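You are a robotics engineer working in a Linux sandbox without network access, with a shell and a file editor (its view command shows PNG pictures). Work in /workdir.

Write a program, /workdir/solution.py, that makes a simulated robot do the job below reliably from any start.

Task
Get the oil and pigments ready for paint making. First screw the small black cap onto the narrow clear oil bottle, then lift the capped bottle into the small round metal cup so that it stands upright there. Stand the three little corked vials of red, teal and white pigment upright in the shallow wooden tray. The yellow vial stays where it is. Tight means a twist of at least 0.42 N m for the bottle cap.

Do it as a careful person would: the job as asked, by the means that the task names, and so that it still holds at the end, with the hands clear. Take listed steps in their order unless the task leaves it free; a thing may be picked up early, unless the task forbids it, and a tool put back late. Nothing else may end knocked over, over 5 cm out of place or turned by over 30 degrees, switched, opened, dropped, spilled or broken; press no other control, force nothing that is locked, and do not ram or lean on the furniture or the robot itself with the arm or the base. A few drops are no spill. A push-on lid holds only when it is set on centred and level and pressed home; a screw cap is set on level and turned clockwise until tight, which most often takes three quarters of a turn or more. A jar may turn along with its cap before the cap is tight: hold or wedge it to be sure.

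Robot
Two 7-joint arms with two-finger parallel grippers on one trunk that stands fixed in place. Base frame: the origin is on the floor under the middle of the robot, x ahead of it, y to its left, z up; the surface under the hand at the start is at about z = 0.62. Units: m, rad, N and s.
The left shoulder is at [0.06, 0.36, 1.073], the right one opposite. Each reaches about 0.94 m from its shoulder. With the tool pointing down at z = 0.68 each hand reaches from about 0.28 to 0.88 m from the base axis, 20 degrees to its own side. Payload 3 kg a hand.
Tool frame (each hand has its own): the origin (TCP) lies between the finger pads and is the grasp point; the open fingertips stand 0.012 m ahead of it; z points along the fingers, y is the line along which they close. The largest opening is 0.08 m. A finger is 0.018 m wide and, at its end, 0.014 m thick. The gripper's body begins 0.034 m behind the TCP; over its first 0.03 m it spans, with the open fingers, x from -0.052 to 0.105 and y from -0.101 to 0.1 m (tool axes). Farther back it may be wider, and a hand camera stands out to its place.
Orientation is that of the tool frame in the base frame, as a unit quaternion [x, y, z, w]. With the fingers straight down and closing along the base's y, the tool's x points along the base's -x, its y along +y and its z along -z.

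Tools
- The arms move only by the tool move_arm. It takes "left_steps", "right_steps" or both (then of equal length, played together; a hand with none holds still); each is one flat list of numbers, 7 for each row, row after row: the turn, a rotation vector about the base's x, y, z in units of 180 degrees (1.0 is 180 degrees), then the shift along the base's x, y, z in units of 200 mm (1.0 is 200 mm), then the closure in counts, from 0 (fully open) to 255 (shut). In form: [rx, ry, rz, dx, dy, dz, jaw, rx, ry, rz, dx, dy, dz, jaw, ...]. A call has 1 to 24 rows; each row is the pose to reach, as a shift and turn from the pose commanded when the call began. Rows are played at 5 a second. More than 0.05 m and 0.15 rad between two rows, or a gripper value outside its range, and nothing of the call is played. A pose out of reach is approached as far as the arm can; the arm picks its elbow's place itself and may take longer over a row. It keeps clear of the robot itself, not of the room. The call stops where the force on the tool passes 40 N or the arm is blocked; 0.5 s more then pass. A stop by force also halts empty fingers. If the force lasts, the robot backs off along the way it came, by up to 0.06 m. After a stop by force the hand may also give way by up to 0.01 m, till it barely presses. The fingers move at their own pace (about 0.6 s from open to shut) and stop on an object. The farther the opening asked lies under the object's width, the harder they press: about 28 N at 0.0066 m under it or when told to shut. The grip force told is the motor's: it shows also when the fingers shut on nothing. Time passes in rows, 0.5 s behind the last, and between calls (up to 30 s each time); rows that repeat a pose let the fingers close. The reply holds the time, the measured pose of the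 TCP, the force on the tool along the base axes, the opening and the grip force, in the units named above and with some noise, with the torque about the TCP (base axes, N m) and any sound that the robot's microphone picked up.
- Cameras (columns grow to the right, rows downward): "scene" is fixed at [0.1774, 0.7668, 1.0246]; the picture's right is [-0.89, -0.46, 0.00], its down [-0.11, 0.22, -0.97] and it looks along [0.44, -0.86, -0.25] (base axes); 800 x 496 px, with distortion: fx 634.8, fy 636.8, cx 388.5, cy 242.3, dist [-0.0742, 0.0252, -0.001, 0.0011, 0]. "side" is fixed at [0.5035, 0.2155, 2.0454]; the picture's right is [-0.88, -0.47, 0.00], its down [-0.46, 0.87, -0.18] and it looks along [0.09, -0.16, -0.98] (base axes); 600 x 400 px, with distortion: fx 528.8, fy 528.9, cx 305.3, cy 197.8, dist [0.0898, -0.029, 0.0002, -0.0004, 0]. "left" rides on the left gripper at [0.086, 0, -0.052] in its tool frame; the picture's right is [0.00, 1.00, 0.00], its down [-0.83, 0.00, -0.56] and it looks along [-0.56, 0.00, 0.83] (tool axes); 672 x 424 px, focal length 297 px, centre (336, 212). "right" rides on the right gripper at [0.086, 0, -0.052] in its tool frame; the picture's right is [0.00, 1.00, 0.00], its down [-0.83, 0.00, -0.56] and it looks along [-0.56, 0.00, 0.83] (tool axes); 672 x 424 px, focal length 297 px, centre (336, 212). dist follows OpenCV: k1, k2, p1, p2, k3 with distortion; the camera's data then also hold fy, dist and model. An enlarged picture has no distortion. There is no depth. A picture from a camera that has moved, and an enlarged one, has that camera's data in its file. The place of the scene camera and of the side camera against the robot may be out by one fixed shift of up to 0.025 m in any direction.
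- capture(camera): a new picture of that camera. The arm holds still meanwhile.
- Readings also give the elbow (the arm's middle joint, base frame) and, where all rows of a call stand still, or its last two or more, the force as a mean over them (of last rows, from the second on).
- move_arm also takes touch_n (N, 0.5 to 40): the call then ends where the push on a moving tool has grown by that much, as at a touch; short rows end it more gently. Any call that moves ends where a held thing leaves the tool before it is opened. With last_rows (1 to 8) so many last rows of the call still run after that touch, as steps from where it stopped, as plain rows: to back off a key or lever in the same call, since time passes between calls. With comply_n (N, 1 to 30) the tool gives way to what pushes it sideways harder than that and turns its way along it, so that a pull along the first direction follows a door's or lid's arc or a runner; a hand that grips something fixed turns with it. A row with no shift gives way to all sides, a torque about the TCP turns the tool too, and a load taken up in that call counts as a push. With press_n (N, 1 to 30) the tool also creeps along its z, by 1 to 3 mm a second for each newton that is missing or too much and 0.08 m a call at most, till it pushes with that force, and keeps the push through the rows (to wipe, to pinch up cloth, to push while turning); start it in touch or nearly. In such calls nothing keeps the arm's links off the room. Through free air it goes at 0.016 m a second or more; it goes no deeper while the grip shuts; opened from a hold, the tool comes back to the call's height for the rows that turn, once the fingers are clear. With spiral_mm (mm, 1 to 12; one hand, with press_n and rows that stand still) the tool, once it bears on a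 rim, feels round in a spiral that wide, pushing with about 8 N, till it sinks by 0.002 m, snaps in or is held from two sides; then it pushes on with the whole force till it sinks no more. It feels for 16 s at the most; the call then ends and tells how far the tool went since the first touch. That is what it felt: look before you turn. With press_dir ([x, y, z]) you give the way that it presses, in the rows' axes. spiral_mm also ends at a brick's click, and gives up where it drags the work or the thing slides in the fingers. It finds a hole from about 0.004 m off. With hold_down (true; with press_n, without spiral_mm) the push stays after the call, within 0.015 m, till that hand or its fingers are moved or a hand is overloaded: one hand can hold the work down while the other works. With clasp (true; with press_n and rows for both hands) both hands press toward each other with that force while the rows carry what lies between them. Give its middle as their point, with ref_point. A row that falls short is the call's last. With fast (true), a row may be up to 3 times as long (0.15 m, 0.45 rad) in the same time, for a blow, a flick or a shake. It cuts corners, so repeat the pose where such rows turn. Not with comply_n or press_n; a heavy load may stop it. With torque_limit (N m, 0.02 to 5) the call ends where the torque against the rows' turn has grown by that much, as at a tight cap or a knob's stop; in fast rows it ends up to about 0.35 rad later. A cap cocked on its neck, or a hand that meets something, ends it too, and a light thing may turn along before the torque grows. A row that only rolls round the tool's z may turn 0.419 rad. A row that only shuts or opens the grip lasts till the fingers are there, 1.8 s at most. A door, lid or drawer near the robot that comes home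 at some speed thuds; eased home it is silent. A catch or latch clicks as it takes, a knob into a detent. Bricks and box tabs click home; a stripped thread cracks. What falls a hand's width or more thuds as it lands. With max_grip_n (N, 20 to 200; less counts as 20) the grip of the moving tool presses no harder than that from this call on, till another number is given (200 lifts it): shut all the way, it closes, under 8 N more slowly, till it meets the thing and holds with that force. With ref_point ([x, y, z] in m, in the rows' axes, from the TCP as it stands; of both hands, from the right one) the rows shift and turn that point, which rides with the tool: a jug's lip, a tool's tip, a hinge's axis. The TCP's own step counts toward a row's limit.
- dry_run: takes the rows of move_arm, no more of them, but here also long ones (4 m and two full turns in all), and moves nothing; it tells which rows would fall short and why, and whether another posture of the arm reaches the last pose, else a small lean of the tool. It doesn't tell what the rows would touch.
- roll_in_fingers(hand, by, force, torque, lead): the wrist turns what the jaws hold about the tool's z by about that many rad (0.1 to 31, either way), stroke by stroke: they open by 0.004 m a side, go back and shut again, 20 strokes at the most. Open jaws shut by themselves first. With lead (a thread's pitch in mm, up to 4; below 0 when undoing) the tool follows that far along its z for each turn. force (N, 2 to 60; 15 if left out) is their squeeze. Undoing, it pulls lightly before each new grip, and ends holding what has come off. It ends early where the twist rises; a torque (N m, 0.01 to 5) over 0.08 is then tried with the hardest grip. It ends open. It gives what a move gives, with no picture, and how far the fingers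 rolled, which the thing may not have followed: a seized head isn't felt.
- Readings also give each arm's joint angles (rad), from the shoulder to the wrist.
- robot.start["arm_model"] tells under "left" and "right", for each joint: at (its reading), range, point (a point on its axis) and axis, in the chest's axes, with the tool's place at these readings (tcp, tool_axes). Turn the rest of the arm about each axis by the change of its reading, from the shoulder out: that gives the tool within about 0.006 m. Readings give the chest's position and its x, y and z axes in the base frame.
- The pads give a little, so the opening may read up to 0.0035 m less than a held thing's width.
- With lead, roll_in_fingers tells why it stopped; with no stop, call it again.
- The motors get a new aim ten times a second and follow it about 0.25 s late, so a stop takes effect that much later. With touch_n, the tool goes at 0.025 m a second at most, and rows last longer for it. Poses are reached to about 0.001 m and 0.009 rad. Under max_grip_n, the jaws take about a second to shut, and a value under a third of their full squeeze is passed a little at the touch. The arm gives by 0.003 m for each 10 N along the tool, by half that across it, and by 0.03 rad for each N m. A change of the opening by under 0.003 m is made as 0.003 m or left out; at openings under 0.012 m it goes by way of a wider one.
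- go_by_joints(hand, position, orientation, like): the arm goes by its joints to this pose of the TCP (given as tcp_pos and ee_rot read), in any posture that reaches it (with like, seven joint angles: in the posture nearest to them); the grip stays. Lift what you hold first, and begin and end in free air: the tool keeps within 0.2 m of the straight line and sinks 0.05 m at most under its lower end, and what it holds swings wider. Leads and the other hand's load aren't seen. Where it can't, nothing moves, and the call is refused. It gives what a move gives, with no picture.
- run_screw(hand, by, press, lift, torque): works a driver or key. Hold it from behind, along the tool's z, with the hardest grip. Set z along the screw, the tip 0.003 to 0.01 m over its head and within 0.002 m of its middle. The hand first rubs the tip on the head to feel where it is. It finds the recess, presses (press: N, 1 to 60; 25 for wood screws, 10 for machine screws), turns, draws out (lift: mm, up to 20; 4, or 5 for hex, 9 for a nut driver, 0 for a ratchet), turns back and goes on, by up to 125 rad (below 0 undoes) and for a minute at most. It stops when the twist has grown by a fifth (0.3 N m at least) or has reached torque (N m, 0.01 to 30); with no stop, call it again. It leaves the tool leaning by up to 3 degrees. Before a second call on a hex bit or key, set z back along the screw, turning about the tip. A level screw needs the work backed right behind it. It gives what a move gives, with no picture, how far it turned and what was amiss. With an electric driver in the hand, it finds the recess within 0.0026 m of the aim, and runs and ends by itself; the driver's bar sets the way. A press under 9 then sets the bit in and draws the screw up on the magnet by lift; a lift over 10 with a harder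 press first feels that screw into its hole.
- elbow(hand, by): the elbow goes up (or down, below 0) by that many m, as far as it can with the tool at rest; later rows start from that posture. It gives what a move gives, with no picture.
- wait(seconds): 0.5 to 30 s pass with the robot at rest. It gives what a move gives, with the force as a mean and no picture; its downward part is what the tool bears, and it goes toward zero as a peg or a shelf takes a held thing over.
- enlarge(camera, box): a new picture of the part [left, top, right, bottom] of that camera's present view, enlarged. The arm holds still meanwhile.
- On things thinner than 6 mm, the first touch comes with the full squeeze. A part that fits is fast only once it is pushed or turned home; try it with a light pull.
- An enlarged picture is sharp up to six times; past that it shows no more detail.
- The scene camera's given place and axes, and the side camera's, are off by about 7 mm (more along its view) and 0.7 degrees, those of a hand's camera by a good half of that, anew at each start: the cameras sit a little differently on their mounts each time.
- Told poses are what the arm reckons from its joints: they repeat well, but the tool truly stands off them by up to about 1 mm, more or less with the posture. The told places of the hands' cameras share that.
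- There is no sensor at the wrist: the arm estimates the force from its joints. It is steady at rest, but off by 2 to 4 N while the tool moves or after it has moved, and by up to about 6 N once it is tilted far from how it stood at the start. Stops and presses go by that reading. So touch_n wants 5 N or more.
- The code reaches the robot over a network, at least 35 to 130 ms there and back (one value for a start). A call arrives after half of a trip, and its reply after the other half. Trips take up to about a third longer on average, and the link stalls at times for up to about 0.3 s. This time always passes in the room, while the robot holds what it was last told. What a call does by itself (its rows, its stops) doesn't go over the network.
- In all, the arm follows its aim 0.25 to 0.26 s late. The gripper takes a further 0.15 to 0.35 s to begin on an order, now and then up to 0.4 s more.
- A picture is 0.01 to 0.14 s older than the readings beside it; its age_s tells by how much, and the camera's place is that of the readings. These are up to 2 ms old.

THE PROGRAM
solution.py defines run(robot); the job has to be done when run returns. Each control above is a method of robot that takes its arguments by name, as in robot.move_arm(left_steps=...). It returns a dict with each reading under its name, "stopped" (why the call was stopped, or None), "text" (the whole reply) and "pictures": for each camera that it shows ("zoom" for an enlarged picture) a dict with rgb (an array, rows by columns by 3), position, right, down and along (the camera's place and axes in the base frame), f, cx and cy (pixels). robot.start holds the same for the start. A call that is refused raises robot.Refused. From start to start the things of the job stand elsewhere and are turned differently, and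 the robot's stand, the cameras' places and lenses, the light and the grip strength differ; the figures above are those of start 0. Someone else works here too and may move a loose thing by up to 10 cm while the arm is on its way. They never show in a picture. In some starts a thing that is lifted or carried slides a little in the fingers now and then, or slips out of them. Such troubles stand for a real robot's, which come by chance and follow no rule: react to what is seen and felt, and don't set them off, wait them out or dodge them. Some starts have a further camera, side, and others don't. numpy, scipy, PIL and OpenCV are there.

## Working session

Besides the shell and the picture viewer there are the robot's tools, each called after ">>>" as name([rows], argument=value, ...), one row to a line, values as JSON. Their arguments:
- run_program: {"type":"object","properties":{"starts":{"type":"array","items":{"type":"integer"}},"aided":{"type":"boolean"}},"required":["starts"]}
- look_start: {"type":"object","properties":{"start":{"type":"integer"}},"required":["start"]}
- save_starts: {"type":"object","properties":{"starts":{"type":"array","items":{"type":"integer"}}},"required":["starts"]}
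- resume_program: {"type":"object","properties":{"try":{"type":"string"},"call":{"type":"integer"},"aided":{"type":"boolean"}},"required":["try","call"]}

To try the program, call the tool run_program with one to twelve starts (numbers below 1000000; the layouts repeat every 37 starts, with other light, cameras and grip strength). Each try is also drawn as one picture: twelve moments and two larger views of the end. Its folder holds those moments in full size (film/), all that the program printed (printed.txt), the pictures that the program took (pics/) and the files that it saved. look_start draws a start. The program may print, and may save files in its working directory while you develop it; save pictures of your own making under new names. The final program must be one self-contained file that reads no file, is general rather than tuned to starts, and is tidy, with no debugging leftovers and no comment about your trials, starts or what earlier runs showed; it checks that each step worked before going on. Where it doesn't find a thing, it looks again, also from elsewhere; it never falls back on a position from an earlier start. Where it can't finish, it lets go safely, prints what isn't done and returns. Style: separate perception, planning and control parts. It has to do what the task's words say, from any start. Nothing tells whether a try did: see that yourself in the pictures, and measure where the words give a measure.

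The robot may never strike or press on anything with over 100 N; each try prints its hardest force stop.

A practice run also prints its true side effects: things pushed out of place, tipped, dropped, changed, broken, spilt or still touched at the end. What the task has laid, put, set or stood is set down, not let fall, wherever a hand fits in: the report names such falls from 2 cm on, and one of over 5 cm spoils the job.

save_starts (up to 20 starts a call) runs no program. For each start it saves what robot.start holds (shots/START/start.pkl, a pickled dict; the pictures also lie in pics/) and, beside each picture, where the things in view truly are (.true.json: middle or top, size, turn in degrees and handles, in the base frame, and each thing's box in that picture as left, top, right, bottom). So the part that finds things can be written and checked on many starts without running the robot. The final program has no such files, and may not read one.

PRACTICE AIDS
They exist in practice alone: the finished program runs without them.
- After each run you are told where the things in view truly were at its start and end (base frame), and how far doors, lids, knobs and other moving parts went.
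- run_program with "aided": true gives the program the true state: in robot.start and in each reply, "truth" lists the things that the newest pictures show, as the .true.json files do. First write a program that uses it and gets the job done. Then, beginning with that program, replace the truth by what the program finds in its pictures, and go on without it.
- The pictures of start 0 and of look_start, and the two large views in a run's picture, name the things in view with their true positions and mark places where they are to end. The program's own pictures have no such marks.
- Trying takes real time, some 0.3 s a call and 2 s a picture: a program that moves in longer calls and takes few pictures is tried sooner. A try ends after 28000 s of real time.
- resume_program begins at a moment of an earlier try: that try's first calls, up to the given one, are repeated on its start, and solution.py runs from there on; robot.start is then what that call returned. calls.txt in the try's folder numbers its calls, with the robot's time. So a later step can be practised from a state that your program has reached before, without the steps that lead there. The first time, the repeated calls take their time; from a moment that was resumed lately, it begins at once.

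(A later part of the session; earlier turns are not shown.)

```bash
cd /workdir && ls && cat parts/0_common.py parts/1_perception.py
```

```text
build.py
dev
mont.py
parts
pics
runs
shots
solution.py
start0
tools_lay.py
tools_lay2.py
"""Cap the oil bottle, stand it in the metal cup, and stand three pigment vials in the tray.

The file has four parts: what the things look like and measure, perception (hand cameras),
planning (kinematics, clearances, grips and routes) and control (moves, checks and the job).
"""
import heapq
from dataclasses import dataclass, field, replace

import cv2
import numpy as np
from scipy.spatial.transform import Rotation

# ======================================================================================
# The things and the bench
# ======================================================================================

HANDS = ("left", "right")
OTHER = {"left": "right", "right": "left"}
SIDE = {"left": 1.0, "right": -1.0}
UP = np.array([0.0, 0.0, 1.0])
BENCH_Z = 0.62

VIALS = ("red", "teal", "white")
TRAY_HALF = np.array([0.0825, 0.0675])
TRAY_HEIGHT, TRAY_WALL, TRAY_FLOOR = 0.03, 0.008, 0.008
CUP_FLOOR = 0.011
NECK_TOP, RING_HEIGHT = 0.168, 0.1512
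FAN_FOOT, FAN_HEAD, FAN_HEAD_HEIGHT, FAN_HEAD_AHEAD = 0.1, 0.14, 0.265, 0.04


@dataclass(frozen=True)
class Shape:
    """A round thing as a stack of (radius, bottom, top), and where the fingers take it."""
    stack: tuple
    grip_height: float = 0.0
    grip_width: float = 0.0

    @property
    def radius(self):
        return self.stack[0][0]

    @property
    def height(self):
        return self.stack[-1][2]


VIAL = Shape(((0.012, 0.0, 0.045), (0.0093, 0.045, 0.057)), 0.035, 0.024)
CAP = Shape(((0.017, 0.0, 0.016),), 0.014, 0.034)
CUP = Shape(((0.04, 0.0, 0.06),))
OPEN_BOTTLE = Shape(((0.032, 0.0, 0.115), (0.026, 0.115, 0.135), (0.017, 0.135, NECK_TOP)), 0.161, 0.028)
CAPPED_BOTTLE = Shape(OPEN_BOTTLE.stack[:2] + ((0.017, 0.135, 0.172),), 0.164, 0.034)
TRAY = Shape(((float(np.hypot(*TRAY_HALF)), 0.0, TRAY_HEIGHT),))
SHAPES = dict(bottle=OPEN_BOTTLE, cap=CAP, cup=CUP, tray=TRAY, red=VIAL, teal=VIAL, white=VIAL, yellow=VIAL)


@dataclass
class Thing:
    """A loose thing: pos is the middle of its foot, the third column of rot is its axis."""
    name: str
    shape: Shape
    pos: np.ndarray
    rot: np.ndarray = field(default_factory=lambda: np.eye(3))

    @property
    def axis(self):
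        return self.rot[:, 2]

    @property
    def upright(self):
        return self.axis[2] > 0.9

    @property
    def grip_point(self):
        return self.pos + self.axis * self.shape.grip_height

    def local(self, points):
        return (points - self.pos) @ self.rot


@dataclass
class Bench:
    """The bench top's corners, the fan's foot, and the footprints of whatever else stands on it."""
    low: np.ndarray
    high: np.ndarray
    fan: np.ndarray = None
    clutter: tuple = ()


class Trouble(Exception):
    """A step did not go as planned; the job looks again and starts that step anew."""


def norm(v):
    return np.linalg.norm(v, axis=-1)


def unit(v):
    return v / np.maximum(norm(v), 1e-12)[..., None]


def turn(vector):
    """Rotation matrices from rotation vectors of any batch shape."""
    vector = np.asarray(vector, float)
    return Rotation.from_rotvec(vector.reshape(-1, 3)).as_matrix().reshape(vector.shape + (3,))


def turn_between(start, end):
    """Rotation vectors, in base axes, that take the orientations start to end."""
    delta = end @ np.swapaxes(start, -1, -2)
    return Rotation.from_matrix(delta.reshape(-1, 3, 3)).as_rotvec().reshape(delta.shape[:-1])


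def yawed(angle):
    return turn(np.multiply.outer(angle, UP))


def righting(axis):
    """The smallest rotation that brings axis upright."""
    return turn(unit(np.cross(axis, UP)) * np.arccos(np.clip(axis[2], -1, 1)))


def tool_rotation(heading, tilt):
    """Fingers down and closing across heading, then swung toward heading by tilt.

    The camera is on the low side of the hand for a positive tilt, on the high side for a negative one.
    """
    return yawed(heading) @ turn(np.multiply.outer(tilt, [0.0, -1.0, 0.0])) @ np.diag([-1.0, 1.0, -1.0])
class View:
    def __init__(self, hand, picture, pose, opening, other_arm, load):
        self.hand, self.picture, self.pose, self.opening, self.other_arm, self.load = hand, picture, pose, opening, other_arm, load
```

```bash
cd /workdir && cat parts/2_planning.py
```

```text
# ======================================================================================
# Planning: kinematics and clearances
# ======================================================================================

def hand_balls(opening):
    """Balls (x, y, z, radius) in the tool frame that cover the hand; the first six are the fingers."""
    fingers = [(0.0, side * (opening / 2 + out), z, radius) for side in (-1, 1)
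               for out, z, radius in ((0.007, 0.004, 0.0105), (0.009, -0.009, 0.012), (0.013, -0.024, 0.015))]
    palm = [(0.0, y, -0.056, 0.025) for y in np.linspace(-0.083, 0.083, 9)]
    body = [(0.0, y, -0.088, 0.035) for y in np.linspace(-0.072, 0.072, 5)]
    box = [(-0.044, y, z, 0.012) for y in (-0.014, 0.0, 0.014) for z in (-0.054, -0.074)]
    camera = [(0.096, y, z, 0.012) for y in (-0.006, 0.006) for z in (-0.059, -0.073)]
    camera += [(0.08, 0.0, -0.077, 0.017), (0.055, 0.0, -0.088, 0.017)]
    return np.array(fingers + palm + body + box + camera)


def thing_balls(shape):
    """Balls in a thing's own frame that cover it while it is carried."""
    radius, small = shape.radius, min(0.008, shape.height / 2)
    around = np.linspace(0, 2 * np.pi, 12 if radius > 0.02 else 6, endpoint=False)
    foot = [((radius - small) * np.cos(a), (radius - small) * np.sin(a), small, small) for a in around]
    return np.array(foot + [(0.0, 0.0, z, radius) for z in np.arange(radius, 0.8 * shape.height, radius)])


def placed(balls, pos, rot):
    return pos[..., None, :] + balls[:, :3] @ np.swapaxes(rot, -1, -2)


class Arm:
    """Kinematics of one arm, for many postures at once."""
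    STRAIGHT_ELBOW = 0.42
    LIMIT_MARGIN = 0.1

    def __init__(self, start, hand):
        model, chest = start["arm_model"][hand], np.array(start["chest position"])
        self.hand = hand
        self.zero = np.array(model["at"])
        self.low, self.high = np.array(model["range"], float).T
        self.low[3] = self.STRAIGHT_ELBOW
        self.points = np.array(model["point"]) + chest
        self.axes = unit(np.array(model["axis"], float))
        self.tcp = np.array(model["tcp"]) + chest
        self.tool = Rotation.from_matrix(np.array(model["tool_axes"]).T).as_matrix()
        self.cross = np.cross(np.eye(3), self.axes[:, None])
        self.links, self.link_centres, self.link_radii = map(np.array, zip(*self._link_balls()))
        self.rest = self.natural(np.array([0.42, 0.34 * SIDE[hand], 1.08]), tool_rotation(-0.5 * SIDE[hand], 0.0))[0]

    def _link_balls(self):
        shoulder, upper, elbow, wrist, flange = self.points[[0, 2, 3, 4, 6]]
        fore = self.axes[4] * np.sign(self.axes[4] @ (wrist - elbow))
        along = self.tool[:, 2]
        out = unit(flange - wrist - ((flange - wrist) @ along) * along)
        side, knuckle = np.cross(out, along), wrist + 0.088 * out
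        return ([(2, shoulder + (upper - shoulder) * k, 0.075) for k in (0.35, 0.7)]
                + [(3, elbow + self.axes[3] * k, 0.075) for k in (-0.05, 0.05)]
                + [(3, wrist - fore * k, 0.07) for k in (0.37, 0.30)]
                + [(4, wrist - fore * back + side * aside, radius) for back, aside, radius in (
                    (0.23, 0.0, 0.068), (0.17, 0.045, 0.063), (0.12, 0.085, 0.048), (0.06, 0.09, 0.05),
                    (0.0, 0.08, 0.064))]
                + [(5, wrist, 0.062), (5, knuckle - 0.035 * along, 0.061), (5, knuckle + 0.015 * along, 0.059),
                   (6, knuckle + 0.07 * along, 0.054), (6, knuckle + 0.085 * along + 0.06 * self.tool[:, 1], 0.034)])

    def _frames(self, joints):
        rot, shift = np.eye(3), np.zeros(3)
        rots, shifts = [], []
        for j in range(7):
            angle = (joints[..., j] - self.zero[j])[..., None, None]
            turned = rot @ (np.eye(3) + np.sin(angle) * self.cross[j]
                            + (1 - np.cos(angle)) * (self.cross[j] @ self.cross[j]))
            rot, shift = turned, shift + (rot - turned) @ self.points[j]
            rots.append(rot)
            shifts.append(shift)
        return np.stack(rots, -3), np.stack(shifts, -2)

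    def _pose(self, rots, shifts):
        return rots[..., 6, :, :] @ self.tcp + shifts[..., 6, :], rots[..., 6, :, :] @ self.tool

    def pose(self, joints):
        return self._pose(*self._frames(joints))

    def link_balls(self, joints):
        rots, shifts = self._frames(joints)
        return (rots[..., self.links, :, :] @ self.link_centres[..., None])[..., 0] + shifts[..., self.links, :]

    def balls(self, joints, opening):
        """The whole arm and its hand in one posture, as rows of (x, y, z, radius)."""
        hand = hand_balls(opening)
        return np.vstack([np.c_[self.link_balls(joints), self.link_radii],
                          np.c_[placed(hand, *self.pose(joints)), hand[:, 3]]])

    def solve(self, pos, rot, joints, rounds):
        """Least joint motion toward the poses, as the arm's controller does it: joints and whether they got there."""
        low, high = self.low + self.LIMIT_MARGIN, self.high - self.LIMIT_MARGIN
        for done in range(rounds + 1):
            rots, shifts = self._frames(joints)
            at, facing = self._pose(rots, shifts)
            error = np.concatenate([pos - at, 0.3 * turn_between(facing, rot)], -1)
            if done == rounds or norm(error).max() < 1e-4:
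                break
            axes = (rots @ self.axes[..., None])[..., 0]
            points = (rots @ self.points[..., None])[..., 0] + shifts
            columns = np.concatenate([np.cross(axes, at[..., None, :] - points), 0.3 * axes], -1)
            for _ in range(2):
                normal = np.swapaxes(columns, -1, -2) @ columns + 1e-4 * np.eye(6)
                step = (columns @ np.linalg.solve(normal, error[..., None]))[..., 0]
                columns = columns * ~((joints <= low) & (step < 0) | (joints >= high) & (step > 0))[..., None]
            step *= 0.3 / np.maximum(np.abs(step).max(-1, keepdims=True), 0.3)
            joints = np.clip(joints + step, np.minimum(low, joints), np.maximum(high, joints))
        return joints, norm(error) < 0.001

    def natural(self, pos, rot, twist=0.0):
        """Elbow-up postures for the poses, sought from the given twist of the forearm."""
        toward = pos - 0.2 * rot[..., 2] - self.points[0]
        joints = np.tile([0.0, 0.6, 0.0, 1.7, twist, 0.85, 0.0], pos.shape[:-1] + (1,))
        joints[..., 0] = np.arctan2(toward[..., 1], toward[..., 0]) * np.sign(self.axes[0, 2])
        across = (np.swapaxes(self.pose(joints)[1], -1, -2) @ rot)[..., :2, 1]
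        roll = np.arctan2(-across[..., 0], across[..., 1]) * np.sign(self.axes[6] @ self.tool[:, 2])
        middle = (self.low[6] + self.high[6]) / 2
        joints[..., 6] = np.clip((roll - middle + np.pi) % (2 * np.pi) + middle - np.pi, self.low[6], self.high[6])
        return self.solve(pos, rot, joints, 30)

    def follow(self, joints, pos, rot):
        """Postures along paths of poses (path, step), and which paths can be followed."""
        postures, reached = [], True
        for k in range(pos.shape[1]):
            joints, there = self.solve(pos[:, k], rot[:, k], joints, 4)
            postures.append(joints)
            reached = reached & there
        return np.stack(postures, 1), reached

    def strain(self, joints):
        """Cost of being near a joint's end or near full stretch."""
        room = np.minimum(joints - self.low, self.high - joints)
        return 2 * (np.clip(1 - room / 0.45, 0, None) ** 2).sum(-1)


def box_gap(points, low, high):
    out = np.maximum(np.subtract(low, points), np.subtract(points, high))
    return norm(np.maximum(out, 0)) + np.minimum(out.max(-1), 0)


def cylinder_gap(points, radius, bottom, top):
    flat = np.stack([np.hypot(points[..., 0], points[..., 1]), points[..., 2]], -1)
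    return box_gap(flat, (-1.0, bottom), (radius, top))


def thing_gap(thing, points):
    local = thing.local(points)
    if thing.shape is TRAY:
        inner = TRAY_HALF - TRAY_WALL
        return np.maximum(box_gap(local, (*-TRAY_HALF, -1.0), (*TRAY_HALF, TRAY_HEIGHT)),
                          -box_gap(local, (*-inner, TRAY_FLOOR), (*inner, 1.0)))
    return np.min([cylinder_gap(local, *part) for part in thing.shape.stack], axis=0)


def room_gap(bench, points):
    """Distance to the fixed surroundings. What lies beside and behind the bench counts as solid."""
    x, y, z = np.moveaxis(points, -1, 0)
    inside = np.minimum(bench.high[0] - x, np.minimum(y - bench.low[1], bench.high[1] - y))
    gaps = [np.hypot(np.maximum(inside + 0.06, 0), np.maximum(z - BENCH_Z - 0.33, 0)), inside + 0.19,
            cylinder_gap(points, 0.13, 0.0, 1.3), box_gap(points, (-1.0, -0.4, 0.0), (0.2, 0.4, 0.75))]
    gaps += [box_gap(points, (*low, 0.0), (*high, BENCH_Z + 0.23)) for low, high in bench.clutter]
    if bench.fan is not None:
        local = points - (*bench.fan, BENCH_Z)
        head = np.r_[-FAN_HEAD_AHEAD * unit(bench.fan), FAN_HEAD_HEIGHT]
        gaps += [cylinder_gap(local, FAN_FOOT, 0.0, 0.035), cylinder_gap(local, 0.07, 0.0, FAN_HEAD_HEIGHT),
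                 norm(local - head) - FAN_HEAD - 0.01]
    return np.min(gaps, axis=0)


def risk(gap):
    """Cost of passing something at that distance."""
    return np.where(gap < 0, np.inf, 3 * np.clip(1 - gap / 0.025, 0, None) ** 2)


@dataclass
class Space:
    """What one arm has to keep clear of: the room, the loose things and the other arm."""
    arm: Arm
    joints: np.ndarray
    bench: Bench
    things: list
    other_arm: np.ndarray

    def without(self, *names):
        return replace(self, things=[thing for thing in self.things if thing.name not in names])

    def gap(self, centres, radii):
        other = self.other_arm
        squares = (centres ** 2).sum(-1)[..., None] - 2 * centres @ other[:, :3].T + (other[:, :3] ** 2).sum(-1)
        gaps = [room_gap(self.bench, centres), (np.sqrt(np.abs(squares)) - other[:, 3]).min(-1)]
        return (np.min(gaps + [thing_gap(thing, centres) for thing in self.things], axis=0) - radii).min(-1)

    def hand_gap(self, pos, rot, opening):
        balls = hand_balls(opening)
        centres = placed(balls, pos, rot)
        over_bench = (centres[..., 6:, 2] - balls[6:, 3]).min(-1) - BENCH_Z
        return np.minimum(self.gap(centres, balls[:, 3]), 2 * over_bench)

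    def link_gap(self, joints):
        centres, radii = self.arm.link_balls(joints), self.arm.link_radii
        return np.minimum(self.gap(centres, radii), 2 * ((centres[..., 2] - radii).min(-1) - BENCH_Z))

    def arm_gap(self, joints, opening):
        return np.minimum(self.link_gap(joints), self.hand_gap(*self.arm.pose(joints), opening))

    def path_cost(self, joints, pos, rot, opening):
        """Cost of following paths of poses from the given postures, and the postures on the way."""
        postures, reached = self.arm.follow(joints, pos, rot)
        gap = np.minimum(self.link_gap(postures), self.hand_gap(pos, rot, opening)).min(1)
        return np.where(reached, risk(gap) + self.arm.strain(postures).max(1), np.inf), postures

    def stand_cost(self, pos, rot, opening, way_out, twist=0.0):
        """Cost of standing at each pose and leaving it by the offsets way_out, and the postures for it."""
        path = pos[:, None] + np.concatenate([np.zeros_like(way_out[..., :1, :]), way_out], -2)
        rots = np.repeat(rot[:, None], path.shape[1], 1)
        cost, postures = np.full(len(pos), np.inf), np.zeros(path.shape[:2] + (7,))
        live = np.flatnonzero(norm(pos - 0.2 * rot[..., 2] - self.arm.points[0]) < 0.85)
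        live = live[self.hand_gap(path[live], rots[live], opening).min(1) > 0]
        if len(live):
            joints, reached = self.arm.natural(pos[live], rot[live], twist)
            live, joints = live[reached], joints[reached]
        if len(live):
            cost[live], postures[live] = self.path_cost(joints, path[live], rots[live], opening)
        return cost, postures


# ======================================================================================
# Planning: grips, routes and places
# ======================================================================================

HEADINGS = np.radians(np.arange(-180, 180, 15.0))
HOVER = 0.075
RISE = np.outer([0.02, 0.045, HOVER], UP)
FINGER_PLAY, RELEASE_PLAY = 0.02, 0.01
HOLD_TILT, HOLD_HEIGHT, HOLD_SHORT = np.radians(-88), 0.068, 0.004
HOLD_STANDOFF, HOLD_RISE = 0.055, 0.09
BENCH_HEIGHTS, OPEN_BOTTLE_HEIGHTS = (0.01, 0.045, 0.08), (0.007,)
SEATED, PITCH = 0.009, 0.004
LIFT_STEPS = 4
STROKE = np.radians(90)


@dataclass
class Grip:
    """How the fingers lie on a standing thing: tilt in degrees, and the TCP's offset from its grip point."""
    tilt: float
    higher: float = 0.0
    short: float = 0.0

    @property
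    def price(self):
        return 1.5 * (self.tilt / 45) ** 2 + 0.3 * (self.tilt != 0) + (self.short / 0.005) ** 2

    def poses(self, points, headings):
        rot = tool_rotation(headings, np.full(len(headings), np.radians(self.tilt)))
        return points + self.higher * UP - self.short * unit(rot[..., 2] * (1, 1, 0)), rot


@dataclass
class Grasp:
    hand: str
    pos: np.ndarray
    rot: np.ndarray
    postures: np.ndarray
    cost: float


@dataclass
class Load:
    """A thing in the fingers, with its pose in the tool frame."""
    name: str
    shape: Shape
    pos: np.ndarray
    rot: np.ndarray

    @classmethod
    def taken(cls, thing, pos, rot):
        return cls(thing.name, thing.shape, (thing.pos - pos) @ rot, rot.T @ thing.rot)

    def thing(self, pos, rot):
        return Thing(self.name, self.shape, pos + rot @ self.pos, rot @ self.rot)

    def balls(self):
        balls = thing_balls(self.shape)
        return np.c_[placed(balls, self.pos, self.rot), balls[:, 3]]


@dataclass
class Goal:
    """Places for a thing's foot with their costs, and the heights over the bench at which it may travel."""
    feet: np.ndarray
    costs: np.ndarray
    heights: tuple


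@dataclass
class Route:
    """Tool poses from the lift to above the place, and the place of the thing's foot."""
    pos: np.ndarray
    rot: np.ndarray
    foot: np.ndarray
    cost: float


@dataclass
class Capping:
    """One hand's hold on the bottle, and the other hand's grasp on the cap with its place on the neck."""
    hold: Grasp
    grasp: Grasp
    cost: float


def cheapest(costs, count):
    order = np.argsort(costs, axis=None)[:count]
    return order[np.isfinite(costs.ravel()[order])]


def grips_for(shape, fingertips=False):
    """The grips with which a thing may be taken, the plainest first."""
    if shape is CAP:
        return [Grip(0)]
    if shape is VIAL:
        return ([Grip(0), Grip(15), Grip(-15), Grip(-28, 0.003, 0.002), Grip(-38, 0.005, 0.004), Grip(-50, 0.005)]
                + [Grip(-38, 0.009, 0.007), Grip(-47, 0.009, 0.007), Grip(-38, 0.014, 0.009)] * fingertips)
    return ([Grip(tilt) for tilt in (0, 15, 30, -30, 45, -45, 60, -60)]
            + [Grip(-48, 0.002, 0.005), Grip(-48, 0.004, 0.008)])
< truncated lines 328-346 >
...""
    space, width = space.without(load.name), load.shape.grip_width
    pos, rot, feet = place_poses(load, grasps[0].rot, goal.feet)
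    cost, postures = space.stand_cost(pos, rot, width + RELEASE_PLAY, RISE)
    cost = cost + np.repeat(goal.costs, len(HEADINGS)) + heading_costs
    starts = np.array([grasp.postures[0] for grasp in grasps])
    pairs = np.array([grasp.cost for grasp in grasps])[:, None] + cost
    rough = pairs + 0.3 * norm(starts[:, None] - postures[:, 0])
    balls, best = load.balls(), None
    for tried, index in enumerate(cheapest(rough, 40)):
        if best and (tried >= 6 or rough.flat[index] > best[1].cost + 1):
            break
        g, p = np.unravel_index(index, rough.shape)
        paths, rots, extra = carry_paths(load, grasps[g], pos[p], rot[p], goal.heights)
        level = slice(LIFT_STEPS, None)
        extra = extra + risk(space.gap(placed(balls, paths[:, level], rots[:, level]), balls[:, 3]).min(1))
        keep = cheapest(extra, 24)
        keep = keep[cheapest(extra[keep] + risk(space.hand_gap(paths[keep], rots[keep], width).min(1)), 6)]
        if not len(keep):
            continue
        down = paths[keep, -1:] + np.linspace(0, 1, 4)[1:, None] * (pos[p] - paths[keep, -1:])
        way, _ = space.path_cost(np.tile(starts[g], (len(keep), 1)),
                                 np.concatenate([paths[keep, ::2], down], 1),
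                                 np.concatenate([rots[keep, ::2], np.repeat(rots[keep, -1:], 3, 1)], 1), width)
        total = rough.flat[index] + extra[keep] + way
        k = int(np.argmin(total))
        if total[k] < (best[1].cost if best else np.inf):
            best = grasps[g], Route(paths[keep[k]], rots[keep[k]], feet[p], total[k])
    return best


def carry_paths(load, grasp, pos, rot, heights):
    """Level paths from a grasp to above a place, straight or bowed, turning either way round, and their costs."""
    share = np.linspace(0, 1, 33)
    upright = righting(grasp.rot @ load.rot[:, 2])
    lean, spin = turn_between(np.eye(3), upright), turn_between(upright @ grasp.rot, rot)[2]
    foot_under_tool = -(rot @ load.pos)[2]
    across = np.cross(UP, unit((pos - grasp.pos) * (1, 1, 0)))
    paths, rots, costs = [], [], []
    for way in [spin] + [spin - 2 * np.pi * np.sign(spin)] * int(abs(spin) > 1.5):
        turning = yawed(way * share) @ turn(np.outer(share, lean)) @ grasp.rot
        for height in heights:
            z = BENCH_Z + height + foot_under_tool
            start, end = np.r_[grasp.pos[:2], z], np.r_[pos[:2], z]
            lift = grasp.pos + np.outer(np.arange(LIFT_STEPS) / LIFT_STEPS, start - grasp.pos)
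            for bow in (0.0, 0.04, -0.04, 0.08, -0.08, 0.14, -0.14):
                level = start + np.outer(share, end - start) + np.outer(bow * np.sin(np.pi * share), across)
                paths.append(np.vstack([lift, level]))
                rots.append(np.concatenate([np.tile(grasp.rot, (LIFT_STEPS, 1, 1)), turning]))
                costs.append(15 * (height - heights[0]) + 4 * abs(bow) + 0.05 * abs(way))
    return np.array(paths), np.array(rots), np.array(costs)


def plan_transfer(spaces, thing, goal, fingertips=False):
    """The cheapest grasp and route, by either hand, that stand a thing on the goal; or None."""
    best = None
    for grip in grips_for(thing.shape, fingertips):
        if best and best[1].cost < grip.price + 1.5:
            break
        for space in spaces:
            grasps = plan_grasps(space, thing, grip)
            plan = grasps and plan_route(space, Load.taken(thing, grasps[0].pos, grasps[0].rot), grasps, goal)
            if plan and (not best or plan[1].cost < best[1].cost) and plan_transit(space, plan[0].postures[-1]):
                best = plan
    return best


def free_spots(bench, things, thing, near, count):
    """Spots on the bare bench with room around them for that thing, the nearest to near first."""
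    margin = thing.shape.radius + 0.04
    grid = np.meshgrid(*(np.arange(low + margin, high - margin, 0.03) for low, high in zip(bench.low, bench.high)))
    feet = np.stack([*grid, np.full_like(grid[0], BENCH_Z)], -1).reshape(-1, 3)
    low = feet + 0.01 * UP
    gaps = [room_gap(bench, low)] + [thing_gap(other, low) for other in things if other.name != thing.name]
    gaps += [norm(feet - other.pos) - other.shape.radius for other in things if other.shape is TRAY]
    feet = feet[np.min(gaps, axis=0) > thing.shape.radius + 0.03]
    return feet[np.argsort(norm(feet[:, :2] - near[:2]))[:count]]


def bench_goal(feet, near, heights=BENCH_HEIGHTS):
    return Goal(feet, 8 * norm(feet[:, :2] - near[:2]), heights)


def cup_goal(spaces, cup):
    """The middle of the cup's floor, or a little nearer to either shoulder."""
    nearer = [0.002 * unit((space.arm.points[0] - cup.pos) * (1, 1, 0)) for space in spaces]
    return Goal(cup.pos + CUP_FLOOR * UP + np.array([np.zeros(3)] + nearer), np.array([0.0, 3.0, 3.0]), (0.08, 0.1))


def tray_goal(spaces, tray, waiting):
    """Places in the tray for one of the waiting vials, priced so that the others still find room."""
    spaces = [space.without(*(vial.name for vial in waiting)) for space in spaces]
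    later = len(waiting) - 1
    half = TRAY_HALF - TRAY_WALL - VIAL.radius - 0.005
    grid = np.meshgrid(np.linspace(-half[0], half[0], 9), np.linspace(-half[1], half[1], 7))
    feet = tray.pos + np.stack([*grid, np.full_like(grid[0], TRAY_FLOOR)], -1).reshape(-1, 3) @ tray.rot.T
    for other in spaces[0].things:
        if other.shape is VIAL:
            feet = feet[thing_gap(other, feet + 0.02 * UP) > VIAL.radius + 0.006]
    near_wall = 1.5 * np.clip(1 - (half - np.abs(tray.local(feet)[:, :2])).min(1) / 0.015, 0, None)

    opening = VIAL.grip_width + RELEASE_PLAY
    balls, spot = hand_balls(opening), np.repeat(np.arange(len(feet)), len(HEADINGS))
    prices, spots, blocking = [], [], []
    for space in spaces:
        for grip in grips_for(VIAL):
            pos, rot = grip.poses(feet[spot] + VIAL.grip_height * UP, np.tile(HEADINGS, len(feet)))
            cost = space.stand_cost(pos, rot, opening, RISE[-1:])[0] + grip.price + near_wall[spot]
            keep = cheapest(cost, 200)
            local = placed(balls, pos[keep], rot[keep])[:, None] - feet[:, None, :]
            gap = (cylinder_gap(local, VIAL.radius, 0.0, VIAL.height) - balls[:, 3]).min(-1)
            apart = norm(feet[spot[keep], None] - feet) - 2 * VIAL.radius - 0.006
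            prices.append(cost[keep])
            spots.append(spot[keep])
            blocking.append(risk(np.minimum(gap, apart)))
            if len(keep) == 200:
                break
    prices, spots, blocking = map(np.concatenate, (prices, spots, blocking))

    def by_spot(costs):
        least = np.full(len(feet), np.inf)
        np.minimum.at(least, spots, costs)
        return least

    def cost_to_come(costs, count):
        if count < 2:
            return costs.min(initial=np.inf) if count else 0.0
        return (by_spot(costs) + (costs[:, None] + blocking).min(0, initial=np.inf)).min()

    to_come = np.minimum([cost_to_come(prices + blocking[:, k], later) for k in range(len(feet))], 50)
    keep = cheapest(by_spot(prices) + to_come, 10)
    return Goal(feet[keep], near_wall[keep] + to_come[keep] - to_come[keep].min(initial=50), (0.045, 0.08, 0.2))


def plan_staging(spaces, thing, goal):
    """A low transfer to a spot on the bench from which the goal can be reached with a new grasp; or None."""
    feet = free_spots(spaces[0].bench, spaces[0].things, thing, thing.pos, 1000)
    handy = np.array([0.65, np.clip(goal.feet[0, 1], -0.15, 0.15), BENCH_Z])
    for foot in feet[np.argsort(norm(feet - handy) + 1.2 * np.maximum(norm(feet - thing.pos), 0.08))][:60:3]:
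        if norm(foot - thing.pos) > 0.04 or not thing.upright:
            plan = plan_transfer(spaces, thing, bench_goal(foot[None], foot), fingertips=True)
            if plan and plan_transfer(spaces, Thing(thing.name, thing.shape, foot), goal):
                return plan
    return None


def plan_delivery(spaces, things, goal):
    """The next transfer that gets one of the things to the goal, or else nearer to it: (thing, grasp, route)."""
    if not len(goal.feet):
        return None
    things = sorted(things, key=lambda thing: norm(thing.pos - goal.feet[0]))
    for planner in (plan_transfer, plan_staging):
        for thing in things:
            plan = planner(spaces, thing, goal)
            if plan:
                return (thing, *plan)
    return None


def plan_holds(space, bottle, count):
    """The ways to hold the standing bottle from the side, under its shoulder, best first."""
    headings = SIDE[space.arm.hand] * -np.radians(np.arange(20.0, 120.0, 10.0)) + np.pi
    rot = tool_rotation(headings, np.full(len(headings), HOLD_TILT))
    ahead = unit(rot[..., 2] * (1, 1, 0))
    pos = bottle.pos + HOLD_HEIGHT * UP - HOLD_SHORT * ahead
    way_out = np.stack([-HOLD_STANDOFF * back * ahead + up * UP for back, up in ((0.5, 0), (1, 0), (1, HOLD_RISE / 2), (1, HOLD_RISE))], 1)
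    holds = []
    for twist in (0.0, 1.8, -1.8):
        cost, postures = space.without("bottle").stand_cost(pos, rot, 0.08, way_out, twist)
        holds += [Grasp(space.arm.hand, pos[k], rot[k], postures[k], cost[k]) for k in cheapest(cost, count)]
    return sorted(holds, key=lambda hold: hold.cost)[:count]


def neck_goal(bottle):
    return Goal((bottle.pos + NECK_TOP * UP)[None], np.zeros(1), (NECK_TOP + 0.03,))


def stroke_costs(space, pos, rot, joints):
    """For poses on the cap: the cost of turning clockwise by one stroke from each."""
    rots = yawed(np.linspace(0, -STROKE, 7)) @ rot[:, None]
    return space.path_cost(joints, np.repeat(pos[:, None], 7, 1), rots, CAP.grip_width + 0.01)[0]


def plan_cap_route(space, load, grasps, bottle):
    """The way to bring the cap onto the neck in a heading from which it can be screwed on."""
    goal = neck_goal(bottle)
    pos, rot, _ = place_poses(load, grasps[0].rot, goal.feet)
    pos = pos - 0.012 * UP
    joints, reached = space.arm.natural(pos, rot)
    headings = np.where(reached, stroke_costs(space.without("bottle", "cap"), pos, rot, joints), np.inf)
    return plan_route(space.without("bottle"), load, grasps, goal, headings)


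def plan_capping(spaces, bottle, cap):
    """The cheapest hold on the bottle beside which the other hand can fetch the cap and screw it on; or None."""
    best = None
    things = [thing for thing in spaces[0].things if thing.name != "bottle"] + [bottle]
    for holder, turner in (spaces, spaces[::-1]):
        for hold in plan_holds(replace(holder, things=things), bottle, 4):
            if best and hold.cost > best.cost - 1:
                break
            beside = replace(turner, things=things, other_arm=holder.arm.balls(hold.postures[0], 2 * bottle.shape.radius))
            grasps = plan_grasps(beside, cap, Grip(0))
            plan = grasps and plan_cap_route(beside, Load.taken(cap, grasps[0].pos, grasps[0].rot), grasps, bottle)
            if (plan and (not best or hold.cost + plan[1].cost < best.cost)
                    and plan_transit(replace(holder, things=things), hold.postures[-1])
                    and plan_transit(beside, plan[0].postures[-1])):
                best = Capping(hold, plan[0], hold.cost + plan[1].cost)
    return best


def plan_work_spot(spaces, bottle, cap):
    """A low carry of the open bottle to the nearest spot where it can be held and capped; or None."""
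    best, found = None, 0
    for foot in free_spots(spaces[0].bench, spaces[0].things, bottle, bottle.pos, 250):
        capping = norm(foot - bottle.pos) > 0.02 and plan_capping(spaces, replace(bottle, pos=foot), cap)
        plan = capping and plan_transfer(spaces, bottle, bench_goal(foot[None], bottle.pos, OPEN_BOTTLE_HEIGHTS))
        if plan:
            found += 1
            if not best or capping.cost + plan[1].cost < best[0]:
                best = capping.cost + plan[1].cost, plan
            if found >= 4:
                break


def plan_transit(space, end, opening=0.08):
    """Postures that lead the empty arm to the posture end through free air; or None."""
    arm, start, rest = space.arm, space.joints, space.arm.rest
    nodes = [start, end, rest]
    for joints in (start, end):
        pos, rot = arm.pose(joints)
        back = unit((arm.points[0] - pos) * (1, 1, 0))
        offsets = np.array([UP * up + back * away for up, away in ((0.07, 0), (0.15, 0), (0.25, 0.05), (0.05, 0.1),
                                                                    (0.15, 0.15), (0.3, 0.2))])
        path = pos + offsets[:, None] * np.linspace(0.2, 1, 5)[:, None]
        postures, reached = arm.follow(np.tile(joints, (len(path), 1)), path, np.broadcast_to(rot, path.shape + (3,)))
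        nodes += list(postures[reached, -1])
    nodes += [(node + rest) / 2 for node in nodes[3:]]
    gaps = space.arm_gap(np.array(nodes), opening)

    def leg_cost(a, b):
        joints = np.linspace(nodes[a], nodes[b], 3 + int(np.abs(nodes[a] - nodes[b]).max() / 0.03))
        pos = arm.pose(joints)[0]
        gap = space.arm_gap(joints, opening)
        wanted = np.minimum(0.03, np.minimum(gaps[0] + 0.2 * norm(pos - origin), gaps[1] + 0.2 * norm(pos - target)))
        low = np.clip(1 - (pos[1:, 2] - BENCH_Z) / 0.24, 0, None) @ norm(np.diff(pos[:, :2], axis=0))
        return np.inf if (gap < wanted - 0.006).any() else 0.3 + norm(nodes[a] - nodes[b]) + 30 * low

    origin, target = arm.pose(start)[0], arm.pose(end)[0]
    queue, settled = [(0.0, 0.0, True, [0])], set()
    while queue:
        _, spent, checked, way = heapq.heappop(queue)
        here = way[-1]
        if here in settled:
            continue
        if not checked:
            spent += leg_cost(way[-2], here)
            if np.isfinite(spent):
                heapq.heappush(queue, (spent + norm(nodes[here] - end), spent, True, way))
        elif here == 1:
            return [nodes[k] for k in way[1:]]
        else:
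            settled.add(here)
            for k in set(range(len(nodes))) - settled:
                guess = spent + 0.3 + norm(nodes[k] - nodes[here]) + norm(nodes[k] - end)
                heapq.heappush(queue, (guess, spent, False, way + [k]))
    return None


def viewpoint(hand, x, y, z, heading, tilt):
    """A pose to look from, given for the left hand in metres and degrees, and mirrored for the right."""
    return np.array([x, y * SIDE[hand], z]), tool_rotation(np.radians(heading) * SIDE[hand], np.radians(tilt))


def plan_viewpoints():
    """Poses from which the hands' cameras see the bench from many sides: (hand, position, rotation)."""
    places = ((0.55, 0.12, 1.05, -40, -10), (0.68, 0.02, 1.06, 0, -10), (0.45, 0.30, 1.0, 0, -25),
              (0.55, 0.08, 1.03, 70, -10), (0.62, 0.25, 1.1, -100, -10), (0.62, 0.1, 0.95, -20, 0))
    return [(hand, *viewpoint(hand, *place)) for hand in HANDS for place in places]
```

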